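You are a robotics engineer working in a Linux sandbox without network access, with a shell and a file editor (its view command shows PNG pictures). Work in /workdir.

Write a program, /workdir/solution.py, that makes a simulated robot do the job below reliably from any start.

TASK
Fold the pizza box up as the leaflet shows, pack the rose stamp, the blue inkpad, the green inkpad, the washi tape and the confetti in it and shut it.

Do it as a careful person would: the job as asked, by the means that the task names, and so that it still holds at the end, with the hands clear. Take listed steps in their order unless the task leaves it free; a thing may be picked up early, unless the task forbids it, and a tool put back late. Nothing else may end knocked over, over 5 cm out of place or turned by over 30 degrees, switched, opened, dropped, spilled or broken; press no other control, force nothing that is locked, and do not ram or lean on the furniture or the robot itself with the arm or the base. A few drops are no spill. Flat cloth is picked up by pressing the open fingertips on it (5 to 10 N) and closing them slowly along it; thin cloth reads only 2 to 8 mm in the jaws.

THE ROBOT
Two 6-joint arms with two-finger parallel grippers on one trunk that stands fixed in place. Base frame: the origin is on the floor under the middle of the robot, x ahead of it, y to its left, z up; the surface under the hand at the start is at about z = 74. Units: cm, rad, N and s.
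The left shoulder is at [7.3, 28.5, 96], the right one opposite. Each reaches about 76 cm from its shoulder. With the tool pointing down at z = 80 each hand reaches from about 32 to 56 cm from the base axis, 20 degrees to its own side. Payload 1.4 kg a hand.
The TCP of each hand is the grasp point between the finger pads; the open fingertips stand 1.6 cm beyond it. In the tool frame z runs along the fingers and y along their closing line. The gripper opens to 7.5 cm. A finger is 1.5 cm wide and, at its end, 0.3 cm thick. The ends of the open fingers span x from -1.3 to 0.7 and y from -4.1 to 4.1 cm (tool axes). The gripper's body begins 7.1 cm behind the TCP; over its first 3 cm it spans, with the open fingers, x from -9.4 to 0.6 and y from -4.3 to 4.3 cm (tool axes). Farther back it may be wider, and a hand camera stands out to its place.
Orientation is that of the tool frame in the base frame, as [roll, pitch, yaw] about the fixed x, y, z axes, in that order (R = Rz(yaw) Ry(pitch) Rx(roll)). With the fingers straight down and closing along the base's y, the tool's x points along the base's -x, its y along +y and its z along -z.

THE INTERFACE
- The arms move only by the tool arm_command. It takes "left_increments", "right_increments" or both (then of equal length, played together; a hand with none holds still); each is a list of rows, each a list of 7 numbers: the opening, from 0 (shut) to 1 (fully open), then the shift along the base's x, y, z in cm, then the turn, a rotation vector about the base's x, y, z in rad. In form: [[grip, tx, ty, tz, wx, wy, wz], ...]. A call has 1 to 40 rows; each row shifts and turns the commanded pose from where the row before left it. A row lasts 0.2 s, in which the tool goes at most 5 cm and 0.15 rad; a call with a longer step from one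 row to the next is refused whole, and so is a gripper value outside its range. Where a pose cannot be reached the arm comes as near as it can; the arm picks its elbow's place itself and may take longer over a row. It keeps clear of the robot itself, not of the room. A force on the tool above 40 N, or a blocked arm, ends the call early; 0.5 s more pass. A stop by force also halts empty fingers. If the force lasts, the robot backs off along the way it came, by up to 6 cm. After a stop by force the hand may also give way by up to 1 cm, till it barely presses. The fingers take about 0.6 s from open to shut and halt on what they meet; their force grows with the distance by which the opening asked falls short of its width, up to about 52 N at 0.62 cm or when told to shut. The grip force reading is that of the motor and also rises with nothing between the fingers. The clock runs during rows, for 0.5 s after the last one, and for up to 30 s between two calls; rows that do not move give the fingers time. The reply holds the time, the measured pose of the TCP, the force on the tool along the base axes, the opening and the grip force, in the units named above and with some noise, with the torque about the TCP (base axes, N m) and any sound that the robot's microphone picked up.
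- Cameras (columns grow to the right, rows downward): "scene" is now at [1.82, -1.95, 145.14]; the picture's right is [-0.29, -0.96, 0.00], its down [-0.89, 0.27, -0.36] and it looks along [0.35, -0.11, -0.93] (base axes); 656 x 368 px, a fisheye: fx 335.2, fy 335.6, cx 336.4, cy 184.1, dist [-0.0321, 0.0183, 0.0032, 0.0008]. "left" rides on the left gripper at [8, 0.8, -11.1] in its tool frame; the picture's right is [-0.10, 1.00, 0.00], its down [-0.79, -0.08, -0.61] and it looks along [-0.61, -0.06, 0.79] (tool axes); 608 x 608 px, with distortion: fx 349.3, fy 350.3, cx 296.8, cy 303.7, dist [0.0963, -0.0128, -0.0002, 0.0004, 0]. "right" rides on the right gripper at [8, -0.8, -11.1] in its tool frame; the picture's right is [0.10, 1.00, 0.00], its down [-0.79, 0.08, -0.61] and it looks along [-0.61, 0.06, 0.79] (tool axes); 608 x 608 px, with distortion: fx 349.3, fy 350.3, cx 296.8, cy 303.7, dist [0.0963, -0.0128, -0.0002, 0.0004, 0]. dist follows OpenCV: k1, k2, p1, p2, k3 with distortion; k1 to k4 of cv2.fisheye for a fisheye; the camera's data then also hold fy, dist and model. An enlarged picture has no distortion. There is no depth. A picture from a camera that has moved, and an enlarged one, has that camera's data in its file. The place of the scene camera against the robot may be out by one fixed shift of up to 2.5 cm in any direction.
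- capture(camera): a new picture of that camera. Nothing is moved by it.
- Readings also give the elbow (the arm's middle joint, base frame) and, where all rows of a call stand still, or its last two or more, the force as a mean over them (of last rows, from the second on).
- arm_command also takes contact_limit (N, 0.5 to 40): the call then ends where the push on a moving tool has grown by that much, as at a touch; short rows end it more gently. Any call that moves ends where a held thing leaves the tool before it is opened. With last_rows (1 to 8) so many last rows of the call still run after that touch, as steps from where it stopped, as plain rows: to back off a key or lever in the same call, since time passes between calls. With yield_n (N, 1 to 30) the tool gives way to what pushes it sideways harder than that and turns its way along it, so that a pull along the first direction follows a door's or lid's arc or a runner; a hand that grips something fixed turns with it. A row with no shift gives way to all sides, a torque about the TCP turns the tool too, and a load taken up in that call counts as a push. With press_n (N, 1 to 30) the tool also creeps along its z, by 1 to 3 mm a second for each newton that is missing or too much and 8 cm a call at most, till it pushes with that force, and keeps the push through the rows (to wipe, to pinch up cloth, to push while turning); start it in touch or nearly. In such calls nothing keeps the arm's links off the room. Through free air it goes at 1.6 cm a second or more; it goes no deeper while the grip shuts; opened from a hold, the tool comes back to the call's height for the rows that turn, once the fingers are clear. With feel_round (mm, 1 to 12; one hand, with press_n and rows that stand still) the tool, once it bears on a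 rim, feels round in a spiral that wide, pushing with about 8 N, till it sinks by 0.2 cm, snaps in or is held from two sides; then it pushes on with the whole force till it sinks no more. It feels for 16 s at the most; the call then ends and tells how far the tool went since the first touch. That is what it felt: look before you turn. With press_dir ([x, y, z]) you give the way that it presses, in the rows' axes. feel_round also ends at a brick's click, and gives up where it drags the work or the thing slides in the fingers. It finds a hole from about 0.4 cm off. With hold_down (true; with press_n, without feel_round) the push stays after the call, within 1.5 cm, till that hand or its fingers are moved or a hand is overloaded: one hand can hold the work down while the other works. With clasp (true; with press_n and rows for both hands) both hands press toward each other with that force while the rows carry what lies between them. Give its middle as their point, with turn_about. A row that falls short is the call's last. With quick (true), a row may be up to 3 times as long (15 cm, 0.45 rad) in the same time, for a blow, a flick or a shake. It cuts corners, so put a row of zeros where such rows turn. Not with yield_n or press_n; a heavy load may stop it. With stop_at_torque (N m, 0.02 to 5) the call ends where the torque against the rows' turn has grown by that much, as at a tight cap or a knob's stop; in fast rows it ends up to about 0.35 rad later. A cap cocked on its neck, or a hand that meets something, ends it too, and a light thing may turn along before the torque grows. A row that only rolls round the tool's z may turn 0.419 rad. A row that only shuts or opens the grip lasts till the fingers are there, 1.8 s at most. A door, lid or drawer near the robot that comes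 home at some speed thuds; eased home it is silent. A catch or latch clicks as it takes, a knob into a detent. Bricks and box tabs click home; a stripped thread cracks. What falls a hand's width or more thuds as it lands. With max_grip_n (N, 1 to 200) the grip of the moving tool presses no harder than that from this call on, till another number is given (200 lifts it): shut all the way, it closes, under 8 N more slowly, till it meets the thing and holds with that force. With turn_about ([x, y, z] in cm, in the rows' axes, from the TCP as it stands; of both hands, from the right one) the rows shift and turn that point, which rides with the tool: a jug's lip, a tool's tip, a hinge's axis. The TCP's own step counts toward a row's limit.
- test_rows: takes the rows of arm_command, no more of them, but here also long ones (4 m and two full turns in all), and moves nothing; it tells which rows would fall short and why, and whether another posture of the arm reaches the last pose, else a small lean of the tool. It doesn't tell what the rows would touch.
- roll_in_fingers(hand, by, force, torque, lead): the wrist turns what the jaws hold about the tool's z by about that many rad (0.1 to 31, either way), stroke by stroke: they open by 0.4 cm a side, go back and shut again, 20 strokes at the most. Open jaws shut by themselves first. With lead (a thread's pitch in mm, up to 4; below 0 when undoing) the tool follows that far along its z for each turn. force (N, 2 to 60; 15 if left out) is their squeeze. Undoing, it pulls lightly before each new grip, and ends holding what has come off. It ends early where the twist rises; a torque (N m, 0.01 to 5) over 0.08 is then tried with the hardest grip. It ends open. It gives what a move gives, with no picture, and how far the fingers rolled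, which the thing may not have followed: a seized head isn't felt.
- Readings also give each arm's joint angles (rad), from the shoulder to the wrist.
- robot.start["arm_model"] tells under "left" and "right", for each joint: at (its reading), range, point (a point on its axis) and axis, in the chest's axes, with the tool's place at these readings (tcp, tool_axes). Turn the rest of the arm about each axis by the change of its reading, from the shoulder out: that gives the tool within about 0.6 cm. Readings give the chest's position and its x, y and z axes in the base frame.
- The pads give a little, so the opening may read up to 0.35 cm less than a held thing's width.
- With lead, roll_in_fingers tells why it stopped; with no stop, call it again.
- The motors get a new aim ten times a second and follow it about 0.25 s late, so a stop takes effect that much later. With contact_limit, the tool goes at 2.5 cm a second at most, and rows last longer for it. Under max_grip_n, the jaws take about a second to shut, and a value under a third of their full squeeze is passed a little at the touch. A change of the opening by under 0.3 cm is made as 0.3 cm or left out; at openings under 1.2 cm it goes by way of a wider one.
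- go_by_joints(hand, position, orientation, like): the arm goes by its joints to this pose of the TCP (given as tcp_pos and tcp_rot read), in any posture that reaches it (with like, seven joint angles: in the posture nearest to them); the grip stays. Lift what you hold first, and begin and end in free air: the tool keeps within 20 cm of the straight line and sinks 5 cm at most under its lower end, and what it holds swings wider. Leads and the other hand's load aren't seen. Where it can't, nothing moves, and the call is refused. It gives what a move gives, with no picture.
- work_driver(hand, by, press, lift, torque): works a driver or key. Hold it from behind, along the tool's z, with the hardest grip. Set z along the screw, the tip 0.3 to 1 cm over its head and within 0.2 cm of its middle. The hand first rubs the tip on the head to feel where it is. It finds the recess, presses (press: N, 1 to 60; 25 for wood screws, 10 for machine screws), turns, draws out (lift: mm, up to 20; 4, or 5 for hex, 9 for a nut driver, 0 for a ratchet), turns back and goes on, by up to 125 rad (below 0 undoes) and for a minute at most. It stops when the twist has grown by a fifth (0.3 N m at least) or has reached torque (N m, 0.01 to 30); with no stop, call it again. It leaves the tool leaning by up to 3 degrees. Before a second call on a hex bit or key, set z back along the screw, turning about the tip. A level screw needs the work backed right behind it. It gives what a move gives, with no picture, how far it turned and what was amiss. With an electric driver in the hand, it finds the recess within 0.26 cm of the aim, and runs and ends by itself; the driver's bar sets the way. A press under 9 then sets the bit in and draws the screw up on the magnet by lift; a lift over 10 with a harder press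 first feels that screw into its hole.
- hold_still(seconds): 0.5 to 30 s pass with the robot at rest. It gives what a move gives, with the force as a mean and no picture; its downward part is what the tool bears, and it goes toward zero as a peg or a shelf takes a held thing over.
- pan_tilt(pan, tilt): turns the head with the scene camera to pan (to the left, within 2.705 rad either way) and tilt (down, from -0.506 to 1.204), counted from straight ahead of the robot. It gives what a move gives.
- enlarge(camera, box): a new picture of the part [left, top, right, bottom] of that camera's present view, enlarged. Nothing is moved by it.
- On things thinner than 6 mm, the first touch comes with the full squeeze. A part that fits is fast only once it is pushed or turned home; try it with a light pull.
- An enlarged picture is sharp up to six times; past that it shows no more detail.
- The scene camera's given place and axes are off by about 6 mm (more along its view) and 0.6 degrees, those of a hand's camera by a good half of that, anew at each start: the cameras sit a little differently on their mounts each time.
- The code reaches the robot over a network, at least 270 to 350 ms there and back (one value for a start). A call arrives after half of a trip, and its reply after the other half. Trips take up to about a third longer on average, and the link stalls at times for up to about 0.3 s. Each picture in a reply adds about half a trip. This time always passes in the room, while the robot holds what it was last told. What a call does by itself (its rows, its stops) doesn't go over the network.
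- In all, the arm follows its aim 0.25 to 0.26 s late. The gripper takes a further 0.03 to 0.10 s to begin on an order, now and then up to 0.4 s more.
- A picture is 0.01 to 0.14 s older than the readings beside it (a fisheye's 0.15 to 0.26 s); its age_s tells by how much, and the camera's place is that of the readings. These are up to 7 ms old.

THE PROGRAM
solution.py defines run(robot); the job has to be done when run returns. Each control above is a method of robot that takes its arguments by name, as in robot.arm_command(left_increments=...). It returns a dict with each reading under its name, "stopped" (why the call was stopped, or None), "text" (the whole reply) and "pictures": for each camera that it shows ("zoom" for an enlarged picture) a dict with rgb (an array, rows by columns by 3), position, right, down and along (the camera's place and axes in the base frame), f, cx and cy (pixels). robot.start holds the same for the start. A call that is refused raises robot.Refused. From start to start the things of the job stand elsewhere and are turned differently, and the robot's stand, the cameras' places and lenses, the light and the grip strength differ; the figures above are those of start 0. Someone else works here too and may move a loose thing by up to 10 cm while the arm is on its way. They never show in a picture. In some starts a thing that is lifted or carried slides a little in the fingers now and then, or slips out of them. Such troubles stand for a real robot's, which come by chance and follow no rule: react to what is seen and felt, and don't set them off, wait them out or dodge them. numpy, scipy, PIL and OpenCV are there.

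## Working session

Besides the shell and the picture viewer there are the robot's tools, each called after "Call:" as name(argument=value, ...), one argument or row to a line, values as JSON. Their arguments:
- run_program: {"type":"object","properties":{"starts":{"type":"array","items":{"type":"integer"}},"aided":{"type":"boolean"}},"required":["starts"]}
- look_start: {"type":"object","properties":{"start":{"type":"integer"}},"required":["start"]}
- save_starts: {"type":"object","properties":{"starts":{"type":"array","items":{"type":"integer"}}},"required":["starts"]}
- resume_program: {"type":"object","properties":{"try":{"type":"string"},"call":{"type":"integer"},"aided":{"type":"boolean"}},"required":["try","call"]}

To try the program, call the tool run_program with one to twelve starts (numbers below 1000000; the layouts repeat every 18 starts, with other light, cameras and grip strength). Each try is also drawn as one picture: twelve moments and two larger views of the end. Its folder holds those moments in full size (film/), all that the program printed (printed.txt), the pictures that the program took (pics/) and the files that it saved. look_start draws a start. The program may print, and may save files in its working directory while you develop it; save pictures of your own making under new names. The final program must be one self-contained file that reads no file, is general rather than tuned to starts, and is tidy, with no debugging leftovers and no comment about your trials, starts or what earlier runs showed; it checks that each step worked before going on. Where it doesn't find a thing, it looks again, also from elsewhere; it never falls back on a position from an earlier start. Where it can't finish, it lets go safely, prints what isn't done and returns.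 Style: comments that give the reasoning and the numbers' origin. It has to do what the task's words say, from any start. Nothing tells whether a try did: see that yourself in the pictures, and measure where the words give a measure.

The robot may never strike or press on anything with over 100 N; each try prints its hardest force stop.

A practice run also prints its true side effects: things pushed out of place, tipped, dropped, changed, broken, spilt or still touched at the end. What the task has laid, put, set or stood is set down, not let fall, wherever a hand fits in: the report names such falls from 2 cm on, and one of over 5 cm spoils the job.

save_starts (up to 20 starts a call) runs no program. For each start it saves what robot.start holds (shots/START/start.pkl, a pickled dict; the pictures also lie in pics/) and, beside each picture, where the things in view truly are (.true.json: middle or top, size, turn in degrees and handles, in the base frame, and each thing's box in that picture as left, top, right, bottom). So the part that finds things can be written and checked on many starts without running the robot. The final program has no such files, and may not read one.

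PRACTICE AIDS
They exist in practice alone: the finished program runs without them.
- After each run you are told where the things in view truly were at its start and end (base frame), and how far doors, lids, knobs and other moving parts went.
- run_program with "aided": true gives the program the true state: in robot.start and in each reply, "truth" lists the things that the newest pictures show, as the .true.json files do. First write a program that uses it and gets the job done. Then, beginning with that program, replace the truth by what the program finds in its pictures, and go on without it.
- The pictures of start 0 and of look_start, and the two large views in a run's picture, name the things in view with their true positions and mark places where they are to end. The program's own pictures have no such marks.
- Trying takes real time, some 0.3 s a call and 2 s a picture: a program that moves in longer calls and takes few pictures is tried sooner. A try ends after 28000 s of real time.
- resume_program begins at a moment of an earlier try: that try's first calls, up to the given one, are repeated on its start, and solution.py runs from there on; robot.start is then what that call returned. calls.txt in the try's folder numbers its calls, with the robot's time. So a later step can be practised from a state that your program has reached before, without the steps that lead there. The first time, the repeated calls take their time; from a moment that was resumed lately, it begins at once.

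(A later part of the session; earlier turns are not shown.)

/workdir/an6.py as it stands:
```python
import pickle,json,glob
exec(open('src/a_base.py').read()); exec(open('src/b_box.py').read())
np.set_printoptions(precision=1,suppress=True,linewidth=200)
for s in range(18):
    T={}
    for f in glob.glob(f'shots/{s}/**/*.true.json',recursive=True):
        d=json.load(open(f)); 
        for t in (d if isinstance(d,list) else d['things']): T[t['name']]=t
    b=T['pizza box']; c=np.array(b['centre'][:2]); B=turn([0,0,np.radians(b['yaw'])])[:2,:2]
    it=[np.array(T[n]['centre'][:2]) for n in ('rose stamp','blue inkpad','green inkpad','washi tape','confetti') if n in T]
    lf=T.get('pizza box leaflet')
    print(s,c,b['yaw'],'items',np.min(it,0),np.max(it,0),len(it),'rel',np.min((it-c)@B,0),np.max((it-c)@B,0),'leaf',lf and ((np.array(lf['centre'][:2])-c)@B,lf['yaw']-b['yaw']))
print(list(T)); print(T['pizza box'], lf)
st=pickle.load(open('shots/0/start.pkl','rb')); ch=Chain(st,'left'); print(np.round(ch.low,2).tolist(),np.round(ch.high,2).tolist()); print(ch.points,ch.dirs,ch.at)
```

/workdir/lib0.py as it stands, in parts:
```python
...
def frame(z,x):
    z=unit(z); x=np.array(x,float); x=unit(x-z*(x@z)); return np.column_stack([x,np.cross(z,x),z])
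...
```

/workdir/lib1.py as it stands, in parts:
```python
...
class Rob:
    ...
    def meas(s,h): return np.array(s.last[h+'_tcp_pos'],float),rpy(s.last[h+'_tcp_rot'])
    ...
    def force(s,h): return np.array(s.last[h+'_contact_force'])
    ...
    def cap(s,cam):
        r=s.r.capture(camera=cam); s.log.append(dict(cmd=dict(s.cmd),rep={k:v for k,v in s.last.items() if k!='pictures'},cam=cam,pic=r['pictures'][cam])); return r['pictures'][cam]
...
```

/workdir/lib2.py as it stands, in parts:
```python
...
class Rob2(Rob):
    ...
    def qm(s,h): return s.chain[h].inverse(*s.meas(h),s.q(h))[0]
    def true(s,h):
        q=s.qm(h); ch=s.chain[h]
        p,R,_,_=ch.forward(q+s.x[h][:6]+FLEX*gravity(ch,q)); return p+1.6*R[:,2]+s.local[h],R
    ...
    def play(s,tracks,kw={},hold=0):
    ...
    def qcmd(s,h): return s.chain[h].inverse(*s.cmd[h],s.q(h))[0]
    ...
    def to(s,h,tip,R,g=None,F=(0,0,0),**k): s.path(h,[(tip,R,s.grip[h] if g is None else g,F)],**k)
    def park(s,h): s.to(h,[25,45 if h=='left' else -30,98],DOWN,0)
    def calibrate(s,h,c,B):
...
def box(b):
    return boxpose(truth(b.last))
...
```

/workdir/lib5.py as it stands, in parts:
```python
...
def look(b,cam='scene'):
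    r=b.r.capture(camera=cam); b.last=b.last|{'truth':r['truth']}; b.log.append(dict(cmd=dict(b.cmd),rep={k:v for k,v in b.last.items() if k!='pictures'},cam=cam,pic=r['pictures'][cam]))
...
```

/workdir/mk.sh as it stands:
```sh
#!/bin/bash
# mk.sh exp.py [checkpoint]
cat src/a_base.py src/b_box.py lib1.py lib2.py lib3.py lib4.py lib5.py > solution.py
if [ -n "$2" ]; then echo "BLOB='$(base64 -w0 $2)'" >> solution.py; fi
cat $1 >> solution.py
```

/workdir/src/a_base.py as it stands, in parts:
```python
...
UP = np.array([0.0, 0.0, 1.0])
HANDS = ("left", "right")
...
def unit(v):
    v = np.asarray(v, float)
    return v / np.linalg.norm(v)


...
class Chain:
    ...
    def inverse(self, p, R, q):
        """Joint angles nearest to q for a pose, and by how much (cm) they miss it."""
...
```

View /workdir/runs/053_start16/film.png

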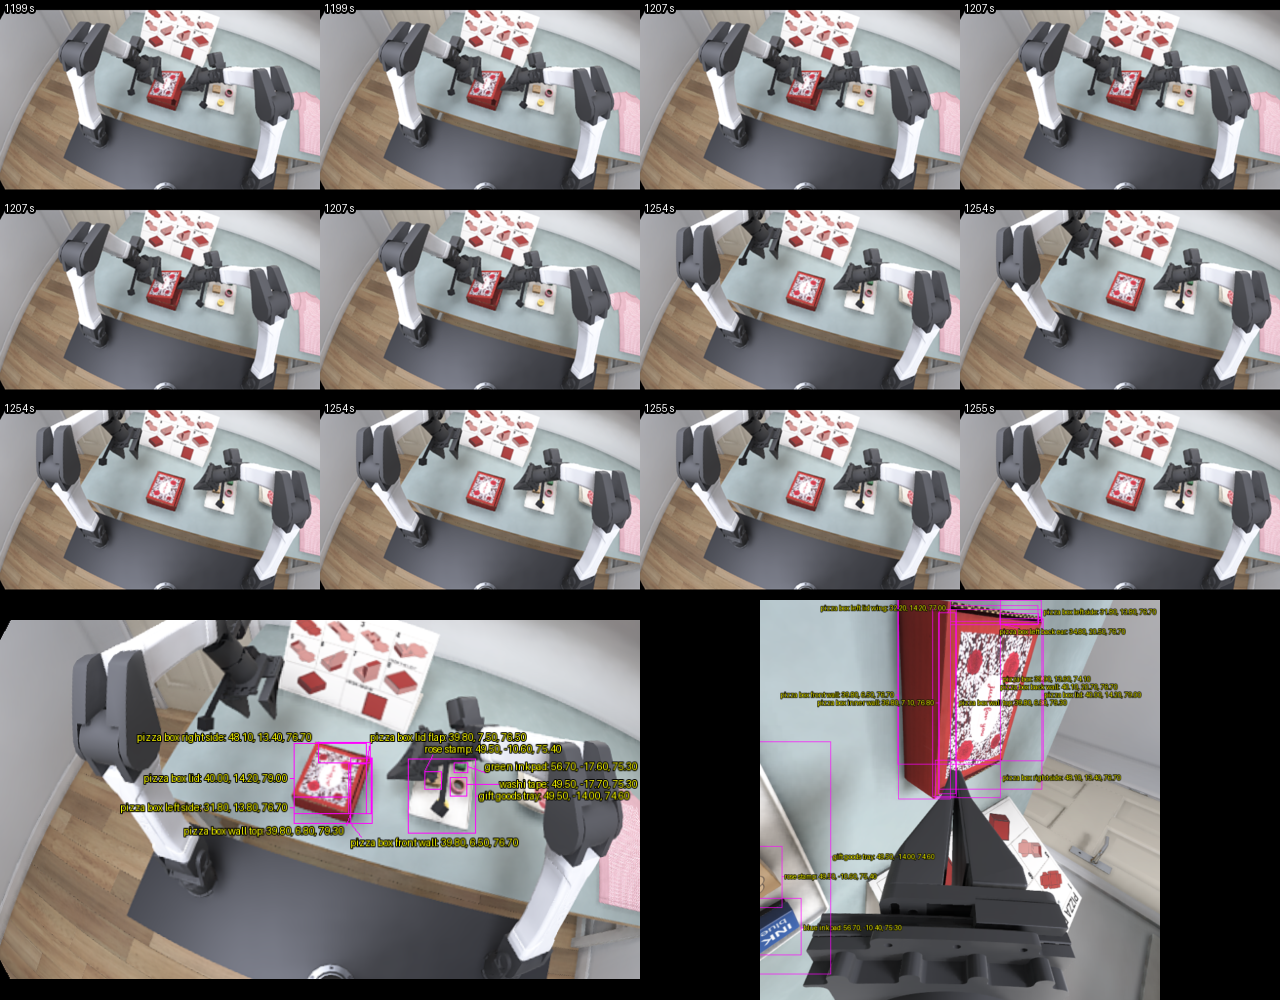

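```bash
cd /workdir; cat src/a_base.py src/b_box.py; cat lib1.py lib3.py; python3 an6.py | head -30
```

```text
import numpy as np
import cv2
from scipy.spatial.transform import Rotation

UP = np.array([0.0, 0.0, 1.0])
HANDS = ("left", "right")
TABLE = 74.0


def unit(v):
    v = np.asarray(v, float)
    return v / np.linalg.norm(v)


def turn(vector):
    """Rotation matrix of a rotation vector."""
    return cv2.Rodrigues(np.asarray(vector, float))[0]


def turn_of(matrix):
    """Rotation vector of a rotation matrix."""
    return Rotation.from_matrix(matrix).as_rotvec()


def axes(z, x):
    """Tool axes with the fingers along z and the camera side as near to x as can be."""
    z = unit(z)
    x = unit(np.asarray(x, float) - z * np.dot(x, z))
    return np.column_stack([x, np.cross(z, x), z])


class Chain:
    """Kinematics of one arm, from robot.start["arm_model"]."""

    def __init__(self, start, hand):
        model = start["arm_model"][hand]
        used = [0, 1, 3, 4, 5, 6]
        chest = np.array(start["chest position"], float)
        self.used = used
        self.at = np.array(model["at"])[used]
        self.low, self.high = np.array(model["range"])[used].T
        self.points = np.array(model["point"])[used] + chest
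        self.dirs = np.array([unit(a) for a in np.array(model["axis"])[used]])
        self.tcp = np.array(model["tcp"]) + chest
        u, _, vt = np.linalg.svd(np.array(model["tool_axes"]).T)
        self.tool = u @ vt

    def forward(self, q):
        """TCP, tool axes, and each joint's point and axis at the joint angles q."""
        R, t = np.eye(3), np.zeros(3)
        points, dirs = np.empty((6, 3)), np.empty((6, 3))
        for i in range(6):
            points[i], dirs[i] = R @ self.points[i] + t, R @ self.dirs[i]
            step = turn(dirs[i] * (q[i] - self.at[i]))
            R, t = step @ R, step @ (t - points[i]) + points[i]
        return R @ self.tcp + t, R @ self.tool, points, dirs

    def inverse(self, p, R, q):
        """Joint angles nearest to q for a pose, and by how much (cm) they miss it."""
        q = np.array(q, float)
        for _ in range(40):
            p0, R0, points, dirs = self.forward(q)
            miss = np.r_[p - p0, 20 * turn_of(R @ R0.T)]
            if miss @ miss < 1e-6:
                break
            J = np.vstack([np.cross(dirs, p0 - points).T, 20 * dirs.T])
            step = np.linalg.solve(J.T @ J + 0.5 * np.eye(6), J.T @ miss)
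            step *= min(1.0, 0.4 / max(np.abs(step).max(), 1e-9))
            new = np.clip(q + step, self.low, self.high)
            if np.abs(new - q).max() < 1e-5:
                break
            q = new
        return q, float(np.linalg.norm(miss))


# The blank, in its own frame: u across (right side at +u), v from the front wall toward the lid,
# origin under the middle of the bottom. Each panel: parent, a point on its crease, the crease's
# axis (a positive angle folds it up and in) and its outline as it lies flat.
CARD = 0.16


def _both(half):
    return half + [(-u, v) for u, v in reversed(half)]


def _panels():
    panels = {
        "bottom": (None, None, None, _both([(8.13, -7.06), (8.13, 7.06)])),
        "front": ("bottom", (0, -7.06), (-1, 0), _both([(8.2, -12.3), (8.2, -7.06)])),
        "top": ("front", (0, -12.23), (-1, 0), _both([(7.9, -12.81), (7.9, -12.23)])),
        "inner": ("top", (0, -12.81), (-1, 0), _both(
            [(2.7, -17.9), (2.95, -18.17), (6.05, -18.17), (6.3, -17.9), (7.6, -17.9), (7.88, -12.81)])),
        "back": ("bottom", (0, 7.06), (1, 0), _both([(8.15, 7.06), (8.15, 12.3)])),
        "lid": ("back", (0, 12.2), (1, 0), _both([(7.78, 12.2), (7.78, 25.5)])),
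        "flap": ("lid", (0, 25.4), (1, 0), _both([(7.3, 25.4), (6.1, 29.95)])),
    }
    for s, name in ((-1, "L"), (1, "R")):
        def mirrored(points):
            return [(s * u, v) for u, v in points][::s]
        panels["side" + name] = ("bottom", (s * 8.13, 0), (0, -s), mirrored(
            [(8.13, -6.88), (13.3, -6.88), (13.3, 6.88), (8.13, 6.88)]))
        ear = [(8.4, 6.78), (13.15, 6.78), (13.15, 10.75), (12.15, 12.75), (8.4, 12.75)]
        panels["earB" + name] = ("side" + name, (0, 6.78), (1, 0), mirrored(ear))
        panels["earF" + name] = ("side" + name, (0, -6.78), (-1, 0), mirrored([(u, -v) for u, v in ear[::-1]]))
        panels["wing" + name] = ("lid", (s * 7.66, 0), (0, -s), mirrored(
            [(7.66, 12.85), (8.55, 13.0), (9.45, 13.55), (10.35, 14.5), (11.25, 15.85), (12.15, 17.6),
             (12.15, 23.3), (7.66, 25.0)]))
    return panels


PANELS = _panels()
OUTLINES = {n: np.array([(u, v, CARD / 2) for u, v in p[3]]) for n, p in PANELS.items()}


def panel_frames(angles):
    """For each panel the (R, t) that takes its flat points to their folded place; angles in degrees."""
    frames = {}
    for name, (parent, point, axis, _) in PANELS.items():
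        if parent is None:
            frames[name] = np.eye(3), np.zeros(3)
            continue
        R0, t0 = frames[parent]
        R = turn(np.radians(angles.get(name, 0.0)) * np.array([*axis, 0.0]))
        pivot = np.array([*point, CARD / 2])
        frames[name] = R0 @ R, R0 @ (pivot - R @ pivot) + t0
    return frames


class View:
    """A picture with its camera; R's columns are the picture's right, down and along."""

    def __init__(self, picture):
        self.rgb = picture["rgb"]
        self.p = np.array(picture["position"], float)
        u, _, vt = np.linalg.svd(np.column_stack([picture[k] for k in ("right", "down", "along")]))
        self.R = u @ vt
        self.f = np.array([picture["f"], picture.get("fy", picture["f"])], float)
        self.c = np.array([picture["cx"], picture["cy"]], float)
        self.model, self.dist = picture.get("model"), picture.get("dist")

    def pixels(self, local):
        """Pixels of points given in the camera's axes."""
        X, Y, Z = np.moveaxis(local, -1, 0)
        if self.model == "fisheye":
            r = np.maximum(np.hypot(X, Y), 1e-9)
            t = np.arctan2(r, Z)
            k = self.dist
            scale = t * (1 + k[0] * t**2 + k[1] * t**4 + k[2] * t**6 + k[3] * t**8) / r
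            x, y = X * scale, Y * scale
        else:
            Z = np.maximum(Z, 0.3)
            x, y = X / Z, Y / Z
            if self.model == "radial":
                k1, k2, p1, p2, k3 = self.dist
                r2 = np.minimum(x * x + y * y, 2.0)  # the polynomial holds only within the picture
                s = 1 + k1 * r2 + k2 * r2**2 + k3 * r2**3
                x, y = (x * s + 2 * p1 * x * y + p2 * (r2 + 2 * x * x),
                        y * s + p1 * (r2 + 2 * y * y) + 2 * p2 * x * y)
        return np.stack([x, y], -1) * self.f + self.c

    def project(self, points):
        return self.pixels((np.asarray(points, float) - self.p) @ self.R)
import pickle,time
np.set_printoptions(precision=2,suppress=True,linewidth=200)
rv=turn; logr=turn_of; frame=axes
def rpy(a): return Rotation.from_euler('xyz',a).as_matrix()
DOWN=frame([0,0,-1],[-1,0,0])
class Rob:
    def __init__(s,robot):
        s.r=robot; s.last=robot.start
        s.cmd={h:s.meas(h) for h in HANDS}
        s.grip={h:min(1,s.last[h+'_finger_gap']/7.5) for h in HANDS}
        s.chain={h:Chain(robot.start,h) for h in HANDS}
        s.log=[]
    def meas(s,h): return np.array(s.last[h+'_tcp_pos'],float),rpy(s.last[h+'_tcp_rot'])
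    def q(s,h): return np.array(s.last[h+'_joint angles'])[[0,1,3,4,5,6]]
    def force(s,h): return np.array(s.last[h+'_contact_force'])
    def go(s,step=4,rstep=.14,hold=0,kw={},**T):
        n=1
        for h,(p,R,g) in T.items():
            p0,R0=s.cmd[h]
            n=max(n,int(np.ceil(np.linalg.norm(np.array(p)-p0)/step)),int(np.ceil(np.linalg.norm(logr(R@R0.T))/rstep)))
        rows={h:[[g,*((np.array(p)-s.cmd[h][0])/n),*(logr(R@s.cmd[h][1].T)/n)]]*n+[[g,0,0,0,0,0,0]]*hold for h,(p,R,g) in T.items()}
        for i in range(0,n+hold,40):
            s.last=s.r.arm_command(**{h+'_increments':[[float(x) for x in r] for r in v[i:i+40]] for h,v in rows.items()},**kw)
            if s.last['stopped']: print('STOP',s.last['stopped']); break
        for h,(p,R,g) in T.items():
            s.cmd[h]=(np.array(p,float),R); s.grip[h]=g
        s.log.append(dict(cmd=dict(s.cmd),rep={k:v for k,v in s.last.items() if k!='pictures'}))
        return s.last
    def cap(s,cam):
        r=s.r.capture(camera=cam); s.log.append(dict(cmd=dict(s.cmd),rep={k:v for k,v in s.last.items() if k!='pictures'},cam=cam,pic=r['pictures'][cam])); return r['pictures'][cam]
    def save(s): pickle.dump((s.r.start,s.log),open('log.pkl','wb'))
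    def rep(s,h,tag=''):
        p,R=s.meas(h); c,Rc=s.cmd[h]
        print(tag,h,'t',s.last['time'],'p',p,'err',p-c,'rerr',np.degrees(logr(R@Rc.T)),'F',s.force(h),'gap',s.last[h+'_finger_gap'])
def truth(r):
    return {t['name'].replace('pizza box ',''):t for t in r['truth']}
SH={'left side':'LS','right side':'RS','left front ear':'LFE','right front ear':'RFE','left back ear':'LBE','right back ear':'RBE','front wall':'FW','wall top':'WT','inner wall':'IW','back wall':'BW','lid':'LID','lid flap':'FL','left lid wing':'LW','right lid wing':'RW'}
def tstr(r):
    T=truth(r); b=T.get('pizza box')
    return (f"box {b['centre']} {b['yaw']} t{b['tilt']} " if b else '')+' '.join(f"{s}={T[n]['now']:.0f}" for n,s in SH.items() if n in T and abs(T[n]['now'])>.5)
def zoom(robot,pic,P,half):
    q=project(pic,P); 
    return robot.enlarge(camera='scene',box=[int(q[0]-half),int(max(0,q[1]-half)),int(q[0]+half),int(min(368,q[1]+half))])
def project(pic,P):
    P=np.asarray(P,float); d=P-pic['position']
    X,Y,Z=d@pic['right'],d@pic['down'],d@pic['along']
    x,y=X/Z,Y/Z; m=pic.get('model'); 
    if m=='fisheye':
        r=np.hypot(X,Y); t=np.arctan2(r,Z); k=pic['dist']; td=t*(1+k[0]*t**2+k[1]*t**4+k[2]*t**6+k[3]*t**8); x,y=X*td/np.maximum(r,1e-9),Y*td/np.maximum(r,1e-9)
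    elif m=='radial':
        k1,k2,p1,p2,k3=pic['dist']; r2=x*x+y*y; s=1+k1*r2+k2*r2**2+k3*r2**3
        x,y=x*s+2*p1*x*y+p2*(r2+2*x*x),y*s+p1*(r2+2*y*y)+2*p2*x*y
    return np.stack([pic['f']*x+pic['cx'],pic.get('fy',pic['f'])*y+pic['cy']],-1)
def flat_edges():
    polys=[OUTLINES[n][:,:2] for n in PANELS]
    P=[];N=[]
    for poly in polys:
        for a,b in zip(poly,np.roll(poly,-1,0)):
            L=np.linalg.norm(b-a)
            if L<.8: continue
            d=(b-a)/L; n=np.array([d[1],-d[0]])
            for s in np.arange(.3,L-.29,.3):
                p=a+d*s
                if all(cv2.pointPolygonTest(q.astype(np.float32),tuple(map(float,p+n*k)),False)<0 for q in polys for k in(.15,.5)): P.append(p);N.append(n)
    return np.c_[P,np.full(len(P),CARD)],np.c_[N,np.zeros(len(P))]
EP,EN=flat_edges()
def redness(rgb):
    f=cv2.GaussianBlur(rgb.astype(np.float32),(0,0),.8)
    return (f[...,0]-(f[...,1]+f[...,2])/2)/(f.sum(2)+30), f.sum(2)/3
def pnp(view,c,B,radii=(45,30,15,8,4,3)):
    red,val=redness(view.rgb); P=c+EP@B.T; N=EN@B.T
    H,Wd=red.shape
    for rad in radii:
        loc=(P-view.p)@view.R; q=view.project(P); 
        T=np.cross(UP,N); t=view.project(P+.05*T)-q; t/=np.linalg.norm(t,axis=1)[:,None]+1e-9
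        n=np.c_[t[:,1],-t[:,0]]; n*=np.sign(((view.project(P+.05*N)-q)*n).sum(1))[:,None]
        ok=(loc[:,2]>3)&(q[:,0]>5)&(q[:,0]<Wd-5)&(q[:,1]>5)&(q[:,1]<H-5)
        s=np.arange(-rad-6,rad+6.1,.5); X=q[ok,None]+n[ok,None]*s[None,:,None]
        r=map_coordinates(red,[X[...,1],X[...,0]],order=1,mode='nearest'); v=map_coordinates(val,[X[...,1],X[...,0]],order=1,mode='nearest')
        rv_=r*v
        cross=(r[:,:-1]>.12)&(r[:,1:]<=.12)
        i=np.arange(12,len(s)-13); good=cross[:,i]&(r[:,i-8]>.17)&(r[:,i+12]<.06)&(v[:,i+12]>70)
        cost=np.where(good,np.abs(s[i]),1e9); j=cost.argmin(1); has=cost.min(1)<1e8; j=i[j]
        k=np.arange(len(j)); 
        # half height of the red excess
        half=rv_[k,j-8]/2; off=np.zeros(len(j))
        for m in k[has]:
            seg=rv_[m,j[m]-8:j[m]+8]; w=np.argmax(seg<half[m]); off[m]=s[j[m]-8+w-1]+.5*(seg[w-1]-half[m])/max(seg[w-1]-seg[w],1e-6) if w>0 else s[j[m]]
        Pk=P[ok][has]; nk=n[ok][has]; tk=(q[ok]+n[ok]*off[:,None])[has]
        if len(Pk)<15: return None
        p0,R0=view.p.copy(),view.R.copy()
        f=lambda x:np.r_[((view.pixels((Pk-p0-x[:3])@(turn(x[3:]/20)@R0))-tk)*nk).sum(1),x*.3]
        sol=least_squares(f,np.zeros(6),loss='cauchy',f_scale=max(.7,rad/5))
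        view.p=p0+sol.x[:3]; view.R=turn(sol.x[3:]/20)@R0
    e=f(sol.x)[:-6]; J=sol.jac
    return len(Pk),np.median(np.abs(e)),np.sqrt(np.diag(np.linalg.inv(J.T@J))),Pk,e
def draw(view,c,B,ang={},col=(0,255,0)):
    im=view.rgb[:,:,::-1].copy(); F=panel_frames(ang)
    for n,o in OUTLINES.items():
        R,t=F[n]; o=np.concatenate([np.linspace(a,b,12) for a,b in zip(o,np.roll(o,-1,0))]); Pw=c+(o@R.T+t)@B.T
        q=view.project(Pw); z=(Pw-view.p)@view.R[:,2]
        for a,b,za in zip(q[:-1],q[1:],z):
            if za>2: cv2.line(im,tuple((a*16).astype(int).tolist()),tuple((b*16).astype(int).tolist()),col,1,cv2.LINE_AA,4)
    return im
def boxpose(T):
    c=np.array([*T['pizza box']['centre'][:2],74.0]); y=np.radians(T['pizza box']['yaw'])
    return c,turn([0,0,y])
0 [31.7  3.2] -16.0 items [ 32.3 -27.7] [ 46.7 -20.4] 5 rel [  8.1 -27.6] [ 22.9 -18.6] leaf None
1 [47.9 20.4] -9.0 items [ 36.1 -22.5] [ 50.8 -14.7] 5 rel [ -5.5 -43.6] [  9.2 -36. ] leaf None
2 [45.4 16. ] 22.0 items [ 42.7 -17.7] [ 57.1 -10.4] 5 rel [-13.7 -35.5] [  1.  -26.3] leaf None
3 [44.4 13.5] 3.0 items [ 33.7 -28. ] [ 46.4 -15.3] 5 rel [-12.5 -41.5] [ -0.2 -28.5] leaf None
4 [36.7 21.1] 8.0 items [ 32.3 -12.7] [46.7 -5.4] 5 rel [ -8.5 -34.8] [  6.2 -26.8] leaf None
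5 [37.  19.5] 3.0 items [ 38.7 -15.9] [53.2 -8.3] 5 rel [  0.  -35.8] [ 14.4 -28.6] leaf None
6 [38.  16.1] 6.0 items [ 31.5 -28.8] [ 39.9 -14. ] 5 rel [-10.3 -44.2] [ -1.4 -29.4] leaf None
7 [46.5 17.4] 5.0 items [ 46.5 -21.1] [60.4 -9.8] 5 rel [ -2.4 -39.2] [ 11.  -27.1] leaf None
8 [46.4 29.1] 5.0 items [ 39.4 -16.5] [46.9 -1.9] 5 rel [-10.9 -45.4] [ -2.8 -30.7] leaf None
9 [39.2 20.8] -5.0 items [ 40.3 -17.5] [47.7 -2.9] 5 rel [  3.5 -37.8] [ 10.9 -23.3] leaf None
10 [42.7 29.2] 10.0 items [32.5 -5.4] [47.2  2.2] 5 rel [-16.  -33.6] [ -1.1 -24.9] leaf None
11 [33.   9.3] -5.0 items [ 26.8 -28.1] [ 41.6 -20.3] 5 rel [ -3.  -37.2] [ 11.6 -29.9] leaf None
12 [31.8 14.5] -19.0 items [ 37.1 -25.2] [ 44.3 -10.8] 5 rel [ 15.7 -35.7] [ 24.7 -20.9] leaf None
13 [52.3 23. ] -2.0 items [ 43.4 -19.4] [52.5 -4.6] 5 rel [ -7.9 -42.4] [  1.4 -27.7] leaf None
14 [32.3 19.2] -8.0 items [ 30.7 -16.3] [45.4 -7.1] 5 rel [  2.1 -33.7] [ 17.  -25.2] leaf None
15 [33.7 20.4] -15.0 items [ 29.9 -19.4] [39.3 -4.6] 5 rel [  3.5 -37.2] [ 14.8 -23.4] leaf None
16 [42.8 14.5] 0.0 items [ 42.3 -17.7] [ 56.7 -10.4] 5 rel [ -0.5 -32.2] [ 13.9 -24.9] leaf None
17 [33.4 18.1] -10.0 items [ 30.9 -20. ] [40.  -5.2] 5 rel [  2.8 -37.9] [ 11. -23.] leaf None
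['pizza box', 'rose stamp', 'pizza box inside', 'blue inkpad', 'green inkpad', 'washi tape', 'confetti', 'gift goods tray', 'pizza box front wall', 'pizza box left front ear', 'pizza box wall top', 'pizza box inner wall', 'pizza box left side', 'pizza box right front ear', 'pizza box right side', 'pizza box left back ear']
{'name': 'pizza box', 'centre': [33.4, 18.1, 74.1], 'size': [16.2, 14.1, 0.2], 'yaw': -10.0, 'tilt': 0, 'foot_top_z': [74.0, 74.2], 'box': [323, 94, 501, 265]} None
[-2.58, -1.54, 0.03, -1.54, 0.03, -2.06] [3.02, 2.06, 3.05, 1.54, 3.11, 2.06]
[[  6.   30.   91.9]
 [  7.3  28.5  96. ]
 [ 14.8  20.2 119.9]
 [ 31.6   1.4 119.4]
 [ 34.3  -1.6 112. ]
 [ 31.7   1.4 108.4]] [[ 0.   0.  -1. ]
 [ 0.7  0.7  0. ]
 [ 0.7  0.7  0. ]
 [ 0.7  0.7  0. ]
```

```bash
cd /workdir; for f in e8 e15 e16 e14 e17 e24 e27; do echo "#### $f"; cat $f.py; done; ls runs
```

```text
#### e8
def run(robot):
    b=restore(robot,BLOB); b.local['left'][2]=-.3
    b.park('right')
    for name in ['left side','right side']:
        n=Nip(b,'left',name)
        for k in range(4):
            print(name,'lift',k); n.lift(touch=k==0,Tm=22 if k==0 else 33 if name=='left side' else 45)
            if ang(b,name)>17: break
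        print('fold'); n.fold(ang(b,name),T0=-30 if name=='left side' else -12,move=np.array([-6.5,3,0]) if name=='left side' else None,Tm=42)
    print(tstr(robot.hold_still(seconds=20)))
    checkpoint(b,'sides')
    b.save()
#### e15
def run(robot):
    b=restore(robot,BLOB); resync(b,'left'); resync(b,'right'); look(b)
    flatten(Nip(b,'left','left side')); flatten(Nip(b,'left','right side'),forces=(3,6))
    checkpoint(b,'sides')
    b.local['right'][2]=-.3
    hp=hold(b,'right',0,-15,[0,-1],[0,-1],N=15,g=1)
    ear(b,-1,1,150,depth=1.5); ear(b,1,1,165,depth=1.5); unhold(b,'right',*hp)
    checkpoint(b,'backears')
    hp=hold(b,'right',6,-16.8,[.3,-1],[-1,-.3],N=8,leans=(30,35,40)); ear(b,-1,-1,165,depth=1.5); unhold(b,'right',*hp)
    c,B=box(b); b.to('left',c+[6,4,13],b.true('left')[1])
    hp=hold(b,'right',-6,-16.8,[-.8,-.6],[.6,-.8],N=8,leans=(30,35,40)); ear(b,1,-1,165,depth=1.5); unhold(b,'right',*hp); b.park('right'); look(b)
    checkpoint(b,'ears'); b.save()
#### e16
def run(robot):
    b=restore(robot,BLOB); look(b); c,B=box(b); b.local['right'][2]=0
    b.to('left',c+[-5,12,13],b.true('left')[1])
    hp=hold(b,'right',0,-15,[0,-1],[0,-1],N=15,g=1)
    ear(b,-1,1,168,depth=1.4); ear(b,1,1,168,depth=1.4); unhold(b,'right',*hp)
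    checkpoint(b,'backears')
    hp=hold(b,'right',6,-16.8,[.3,-1],[-1,-.3],N=10,leans=(30,35,40)); ear(b,-1,-1,168,depth=1.4); unhold(b,'right',*hp)
    c,B=box(b); b.to('left',c+[6,4,13],b.true('left')[1])
    hp=hold(b,'right',-6,-16.8,[-.8,-.6],[.6,-.8],N=10,leans=(30,35,40)); ear(b,1,-1,168,depth=1.4); unhold(b,'right',*hp); b.park('right'); look(b)
    checkpoint(b,'ears')
    hp=hold(b,'left',-2.5,.8,[0,1],[-1,0],N=20,leans=(20,25,30)); front_lift(b)
    checkpoint(b,'off'); b.save()
#### e14
def run(robot):
    b=restore(robot,BLOB); n=Nip(b,'right','front wall',side=1); r=np.radians
    say=lambda t:fsay(n,t)
    def U(f,a,rr,T,gap,F=1.5):
        i=flap_pt(f,a,rr); d=np.array([np.cos(r(T)),-np.sin(r(T))]); i=i-.3*d
        return two(n,i,i-max(gap,.01)*d,F*nvec(f+a))
    b.path('right',[U(26,0,2.6,-58,1,0),U(40,10,2.9,-60,3,0),U(55,15,3.2,-62,5,.5)],step=1.5); say('55')
    b.path('right',[U(70,18,3.4,-62,5,1),U(85,22,3.5,-62,5,1)],step=1.5); say('85'); b.cap('right')
    def W(f,a,rr,z,cl=.5,F=1):
        i=flap_pt(f,a,rr); o=np.array([0,.08])+z*dvec(f)-(.08+cl)*nvec(f); d=unit(i-o)
        return two(n,i-.3*d*max(0,d@nvec(f+a)),o,F*nvec(f+a))
    for f,a,rr,z,F in [(86,55,3.5,3.8,1.5),(86,75,3.5,3.8,2),(86,100,3.5,3.6,3),(86,125,3.4,3.0,3),(87,150,3.2,2.5,2),(88,170,3,2.2,1)]:
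        b.path('right',[W(f,a,rr,z,.6 if a<140 else .2,F)],step=1.5,hold=1); say(f'w{a}'); b.cap('right')
        if ang(b,'inner wall')<a-45: return
    b.path('right',[two(n,(.66,2.2),np.array([-.08,2.2]),g=0)],hold=4,kw=dict(max_grip_n=40)); say('shut')
    b.path('right',[n.pt(0,4,2.3,2.2)],hold=2); b.path('right',[n.pt(-.3,4,1.3,8)]); say('free')
    t,R=b.true('left'); unhold(b,'left',t,R); b.to('left',[30,35,92],DOWN); b.park('right'); look(b); print(tstr(b.last))
    checkpoint(b,'front'); b.save()
#### e17
def run(robot):
    b=restore(robot,BLOB); look(b,'right'); n=Nip(b,'right','front wall',side=1); r=np.radians
    say=lambda t:fsay(n,t)
    say('start')
    t,R=b.true('left'); unhold(b,'left',t,R); b.to('left',[30,35,92],DOWN); say('left away')
    b.path('right',[two(n,(2.2,3),np.array([-.3,3])),two(n,(2.4,1.8),np.array([-.3,1.8]))],step=1,hold=2); say('down'); b.cap('right')
    for G in (8,15,25,50):
        b.path('right',[two(n,(.66,1.8),np.array([-.08,1.8]),g=0)],hold=5,kw=dict(max_grip_n=G)); say(f'shut {G}'); b.cap('right')
    b.path('right',[n.pt(0,4,2.3,2.2)],hold=2); b.path('right',[n.pt(-.3,4,1.3,8)]); say('free')
    b.park('right'); look(b); print(tstr(b.last))
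    checkpoint(b,'front'); b.save()
#### e24
def run(robot):
    b=restore(robot,BLOB); b.to('left',[35,32,88],DOWN,1); look(b); c,B=box(b)
    R=frame(B@[0,np.sin(.6),-np.cos(.6)],B@[0,-1,0]); tip=c+B@[8.13,-2,2.3]
    b.path('right',[(tip+UP*9,R,.6,(0,0,0)),(tip,R,.6,(0,0,0))],hold=1); b.to('right',tip,R,0,hold=4,kw=dict(max_grip_n=40)); b.rep('right','holder')
    b.to('right',tip+[4,0,0],R,0,hold=1,step=1.5); b.to('right',tip+[4,0,0],R,.6,hold=2); b.to('right',tip+[4,-4,9],R); b.park('right'); look(b); print(tstr(b.last))
    n=Nip(b,'left','left lid wing'); b.local['left']=np.r_[.8*n.inw[:2],-.1]
    n.lift(Tm=30,touch=True)
    n.pinch(ang(b,n.name),-20); n.tilt(35); n.release(False); b.path('left',[n.P(110,20,5,n.hh,2.5,up=1),n.P(90,0,5,n.hh,2.5,up=5)]); n.say('away')
    b.local['left'][:2]*=.3
    if ang(b,n.name)<50: return
    flat(n,forces=((155,3),(163,6))); b.local['left'][:2]=0
    flat(Nip(b,'left','right lid wing'),a=4.6,forces=((150,2),(155,3)))
    checkpoint(b,'wings')
    n=Nip(b,'left','lid flap')
    for k in range(4):
        n.lift(touch=k==0,Tm=25 if k==0 else 33)
        if ang(b,n.name)>16: break
    n.pinch(ang(b,n.name),-25); n.tilt(0); look(b)
    m=Nip(b,'right','front wall',side=1); r=np.radians; b.local['right']=np.zeros(3)
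    b.path('right',[m.pt(r(-40),2.2,0,10)]); look(b,'right')
    b.path('right',[m.pt(r(-40),2.2,1.1,6.5)],step=2); b.path('right',[m.pt(r(-40),2.2,1.1,4.8,4)],step=.4,hold=1); fsay(m,'V'); look(b,'right'); print(n.hh,n.side)
    checkpoint(b,'pinched'); b.save()
#### e27
def run(robot):
    b=restore(robot,BLOB); look(b,'left'); cB=box(b); h='left'
    def say(t):
        look(b,'right'); tip=(b.true(h)[0]-cB[0])@cB[1]; print(t,tip[1:],b.force(h)[1:],((b.true('right')[0]-cB[0])@cB[1])[1:],b.force('right')[1:],tstr(b.last).replace('LFE=90 ','').replace('FW=90 WT=84 IW=96','')[4:])
    V=lambda vz,T,g,F=(0,0),u=-.3,lean=30:vpose(b,cB,u,vz,T,g,F,lean=lean)
    P=lambda be,ga,s,off,T,F=(0,0):V(lidpt(be,ga,s,off),T,0,F,lean=20)
    n=Nip(b,'right','front wall',side=1); r=np.radians
    b.path(h,[V(fl(0,0,75,2.6),-15,0,lean=0)]); b.path(h,[V(fl(0,0,75,2.6),-15,.2,lean=0),V(fl(0,0,75,2.6),-15,.2),V(fl(0,0,75,2.6),-15,0)],hold=3); say('regrip')
    b.path(h,[V(fl(be,ga,90+T-be-ga,2.8),T,0) for be,ga,T in [(10,5,0),(25,8,12),(45,10,25),(65,10,35),(80,10,42),(90,10,48)]],step=2); say('up')
    b.path(h,[V(fl(be,10,90+T-be-10,2.8),T,0) for be,T in ((70,35),(48,18))],step=2); b.path(h,[V(fl(48,10,50,3),18,.6)],hold=2); b.path(h,[V(fl(48,10,50,7),18,.6)]); look(b); print(tstr(b.last))
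    b.path(h,[V(lidpt(45,9,13.2)+[4,7],-10,0),V(lidpt(45,9,13.2)+[5,0],-35,0),P(45,9,10,-2,-50)]); say('behind')
    checkpoint(b,'behind')
    for be,ga,T in [(60,8,-45),(80,10,-35),(90,15,-30),(90,35,-25),(90,46,-25)]:
        b.path(h,[P(be,ga,10,-.4,T)],step=2); say(f'{be} {ga}')
    checkpoint(b,'half')
    if ang(b,'lid')<40: return
    G=lambda vz,T=-45:n.pt(r(T),0,vz[0]+7.06,vz[1])
    b.path('right',[n.pt(r(-40),2.2,1.1,6),n.pt(r(-45),2.2,-4,7.5),G([-12,13]),G([-10,16.5]),G(fl(90,46,45,3.2,-1.5))],hold=1); say('above')
    for ga,th in [(48,55),(52,70),(56,85),(60,98),(67,102),(73,102)]:
        b.play({'right':(lambda t:(t[0][-1:]*1,t[1][-1:]))(b.track('right',[G(fl(90,ga,th,3.1,-.3))])),h:(lambda t:(t[0][-1:]*1,t[1][-1:]))(b.track(h,[P(90,ga,10,-.3,-25)]))},hold=1); say(f'g {ga} {th}')
    if ang(b,'lid')<60: return
    b.path('right',[G([-9,7.5]),G([-12,12])],step=2); say('g3')
    for be,ga,T in [(90,83,-20),(90,89,-20)]:
        b.path(h,[P(be,ga,10,-.2,T,(0,-1))],step=1); say(f'{be} {ga}')
    b.path(h,[P(90,90,10,0,-20,(0,-10))],hold=2); say('press')
    for z in (1.5,3,6):
        b.path(h,[P(90,90,10,-z,-20)],step=1);say('free')
    b.path(h,[P(90,90,0,-16,-20)]); say('free')
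    b.last=robot.hold_still(seconds=20); look(b); say('wait')
    checkpoint(b,'shut'); b.save()
002_start0
003_start5
004_start5
005_start11
006_start5
007_start16
008_start16
009_start16
010_start16
011_start16
012_start16
013_start16
014_start16
015_start16
016_start16
017_start16
018_start16
019_start16
020_start16
021_start16
022_start16
023_start16
024_start16
025_start16
026_start16
027_start16
028_start16
029_start16
030_start16
031_start16
032_start16
033_start16
034_start16
035_start16
036_start16
037_start16
038_start16
039_start16
040_start16
041_start16
042_start16
043_start16
044_start16
045_start16
046_start16
047_start16
048_start16
049_start16
050_start16
051_start16
052_start16
053_start16
```

```bash
cd /workdir; cat > e33.py <<'E'
def run(robot):
    b=Rob2(robot); look(b); c,B=box(b); rng=np.random.default_rng(1)
    b.park('right'); b.park('left')
    D=[]
    for h in HANDS:
        b.calibrate(h,c,B)
        sg=1 if h=='left' else -1; base=np.array([6,30*sg,74]); out=unit(c-base); side=np.cross(UP,out); ch=b.chain[h]
        k=0
        while k<12:
            tip=c+B@[rng.uniform(-7,7),rng.uniform(-12,12 if h=='left' else 0),rng.uniform(6,10)]
            z=-UP+out*rng.uniform(-.4,.9)+side*rng.uniform(-.9,.9); roll=rng.uniform(-1.8,1.8)
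            R=frame(z,-out*np.cos(roll)+side*np.sin(roll))
            q,m=ch.inverse(tip-1.6*R[:,2],R,np.array([0,.7,1.2,.8,1.57,0]))
            if m>.05 or (q<ch.low+[.15,.15,.45,.15,.15,.15]).any() or (q>ch.high-.15).any(): continue
            if (tip-R[:,2]*12+R[:,0]*10)[2]<80 or (tip-R[:,2]*10-R[:,0]*9)[2]<79: continue
            k+=1
            b.to(h,tip,R,0); q0=b.qcmd(h); s=rng.choice([-1,1],6)
            for sgn in (1,-1):
                d=s*sgn*np.array([.03,.02,.03,.06,.06,.1])
                for qq in (q0+d,q0):
                    qb=b.qcmd(h); b.play({h:([qb+(qq-qb)*.5,qq],[0,0])},hold=0)
                    D.append(dict(h=h,qb=qb,qc=qq,qm=b.qm(h),F=b.force(h),stop=b.last['stopped']))
                D[-1]['pic']=b.cap(h); D[-1]['meas']=b.meas(h)
            for amp in (.003,.006,.012,.024):
                qb=b.qcmd(h); qq=qb+amp*rng.choice([-1,1],6); b.play({h:([qq],[0])}); D.append(dict(h=h,qb=qb,qc=qq,qm=b.qm(h),F=b.force(h),stop=b.last['stopped']))
            b.last=robot.hold_still(seconds=1); D.append(dict(h=h,qb=qq,qc=qq,qm=b.qm(h),F=b.force(h),stop=None))
        b.to(h,b.true(h)[0]+8*UP,b.true(h)[1]); b.park(h)
    pickle.dump((robot.start,c,B,D,b.x),open('D.pkl','wb'))
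E
./mk.sh e33.py
```

```text
(no output)
```

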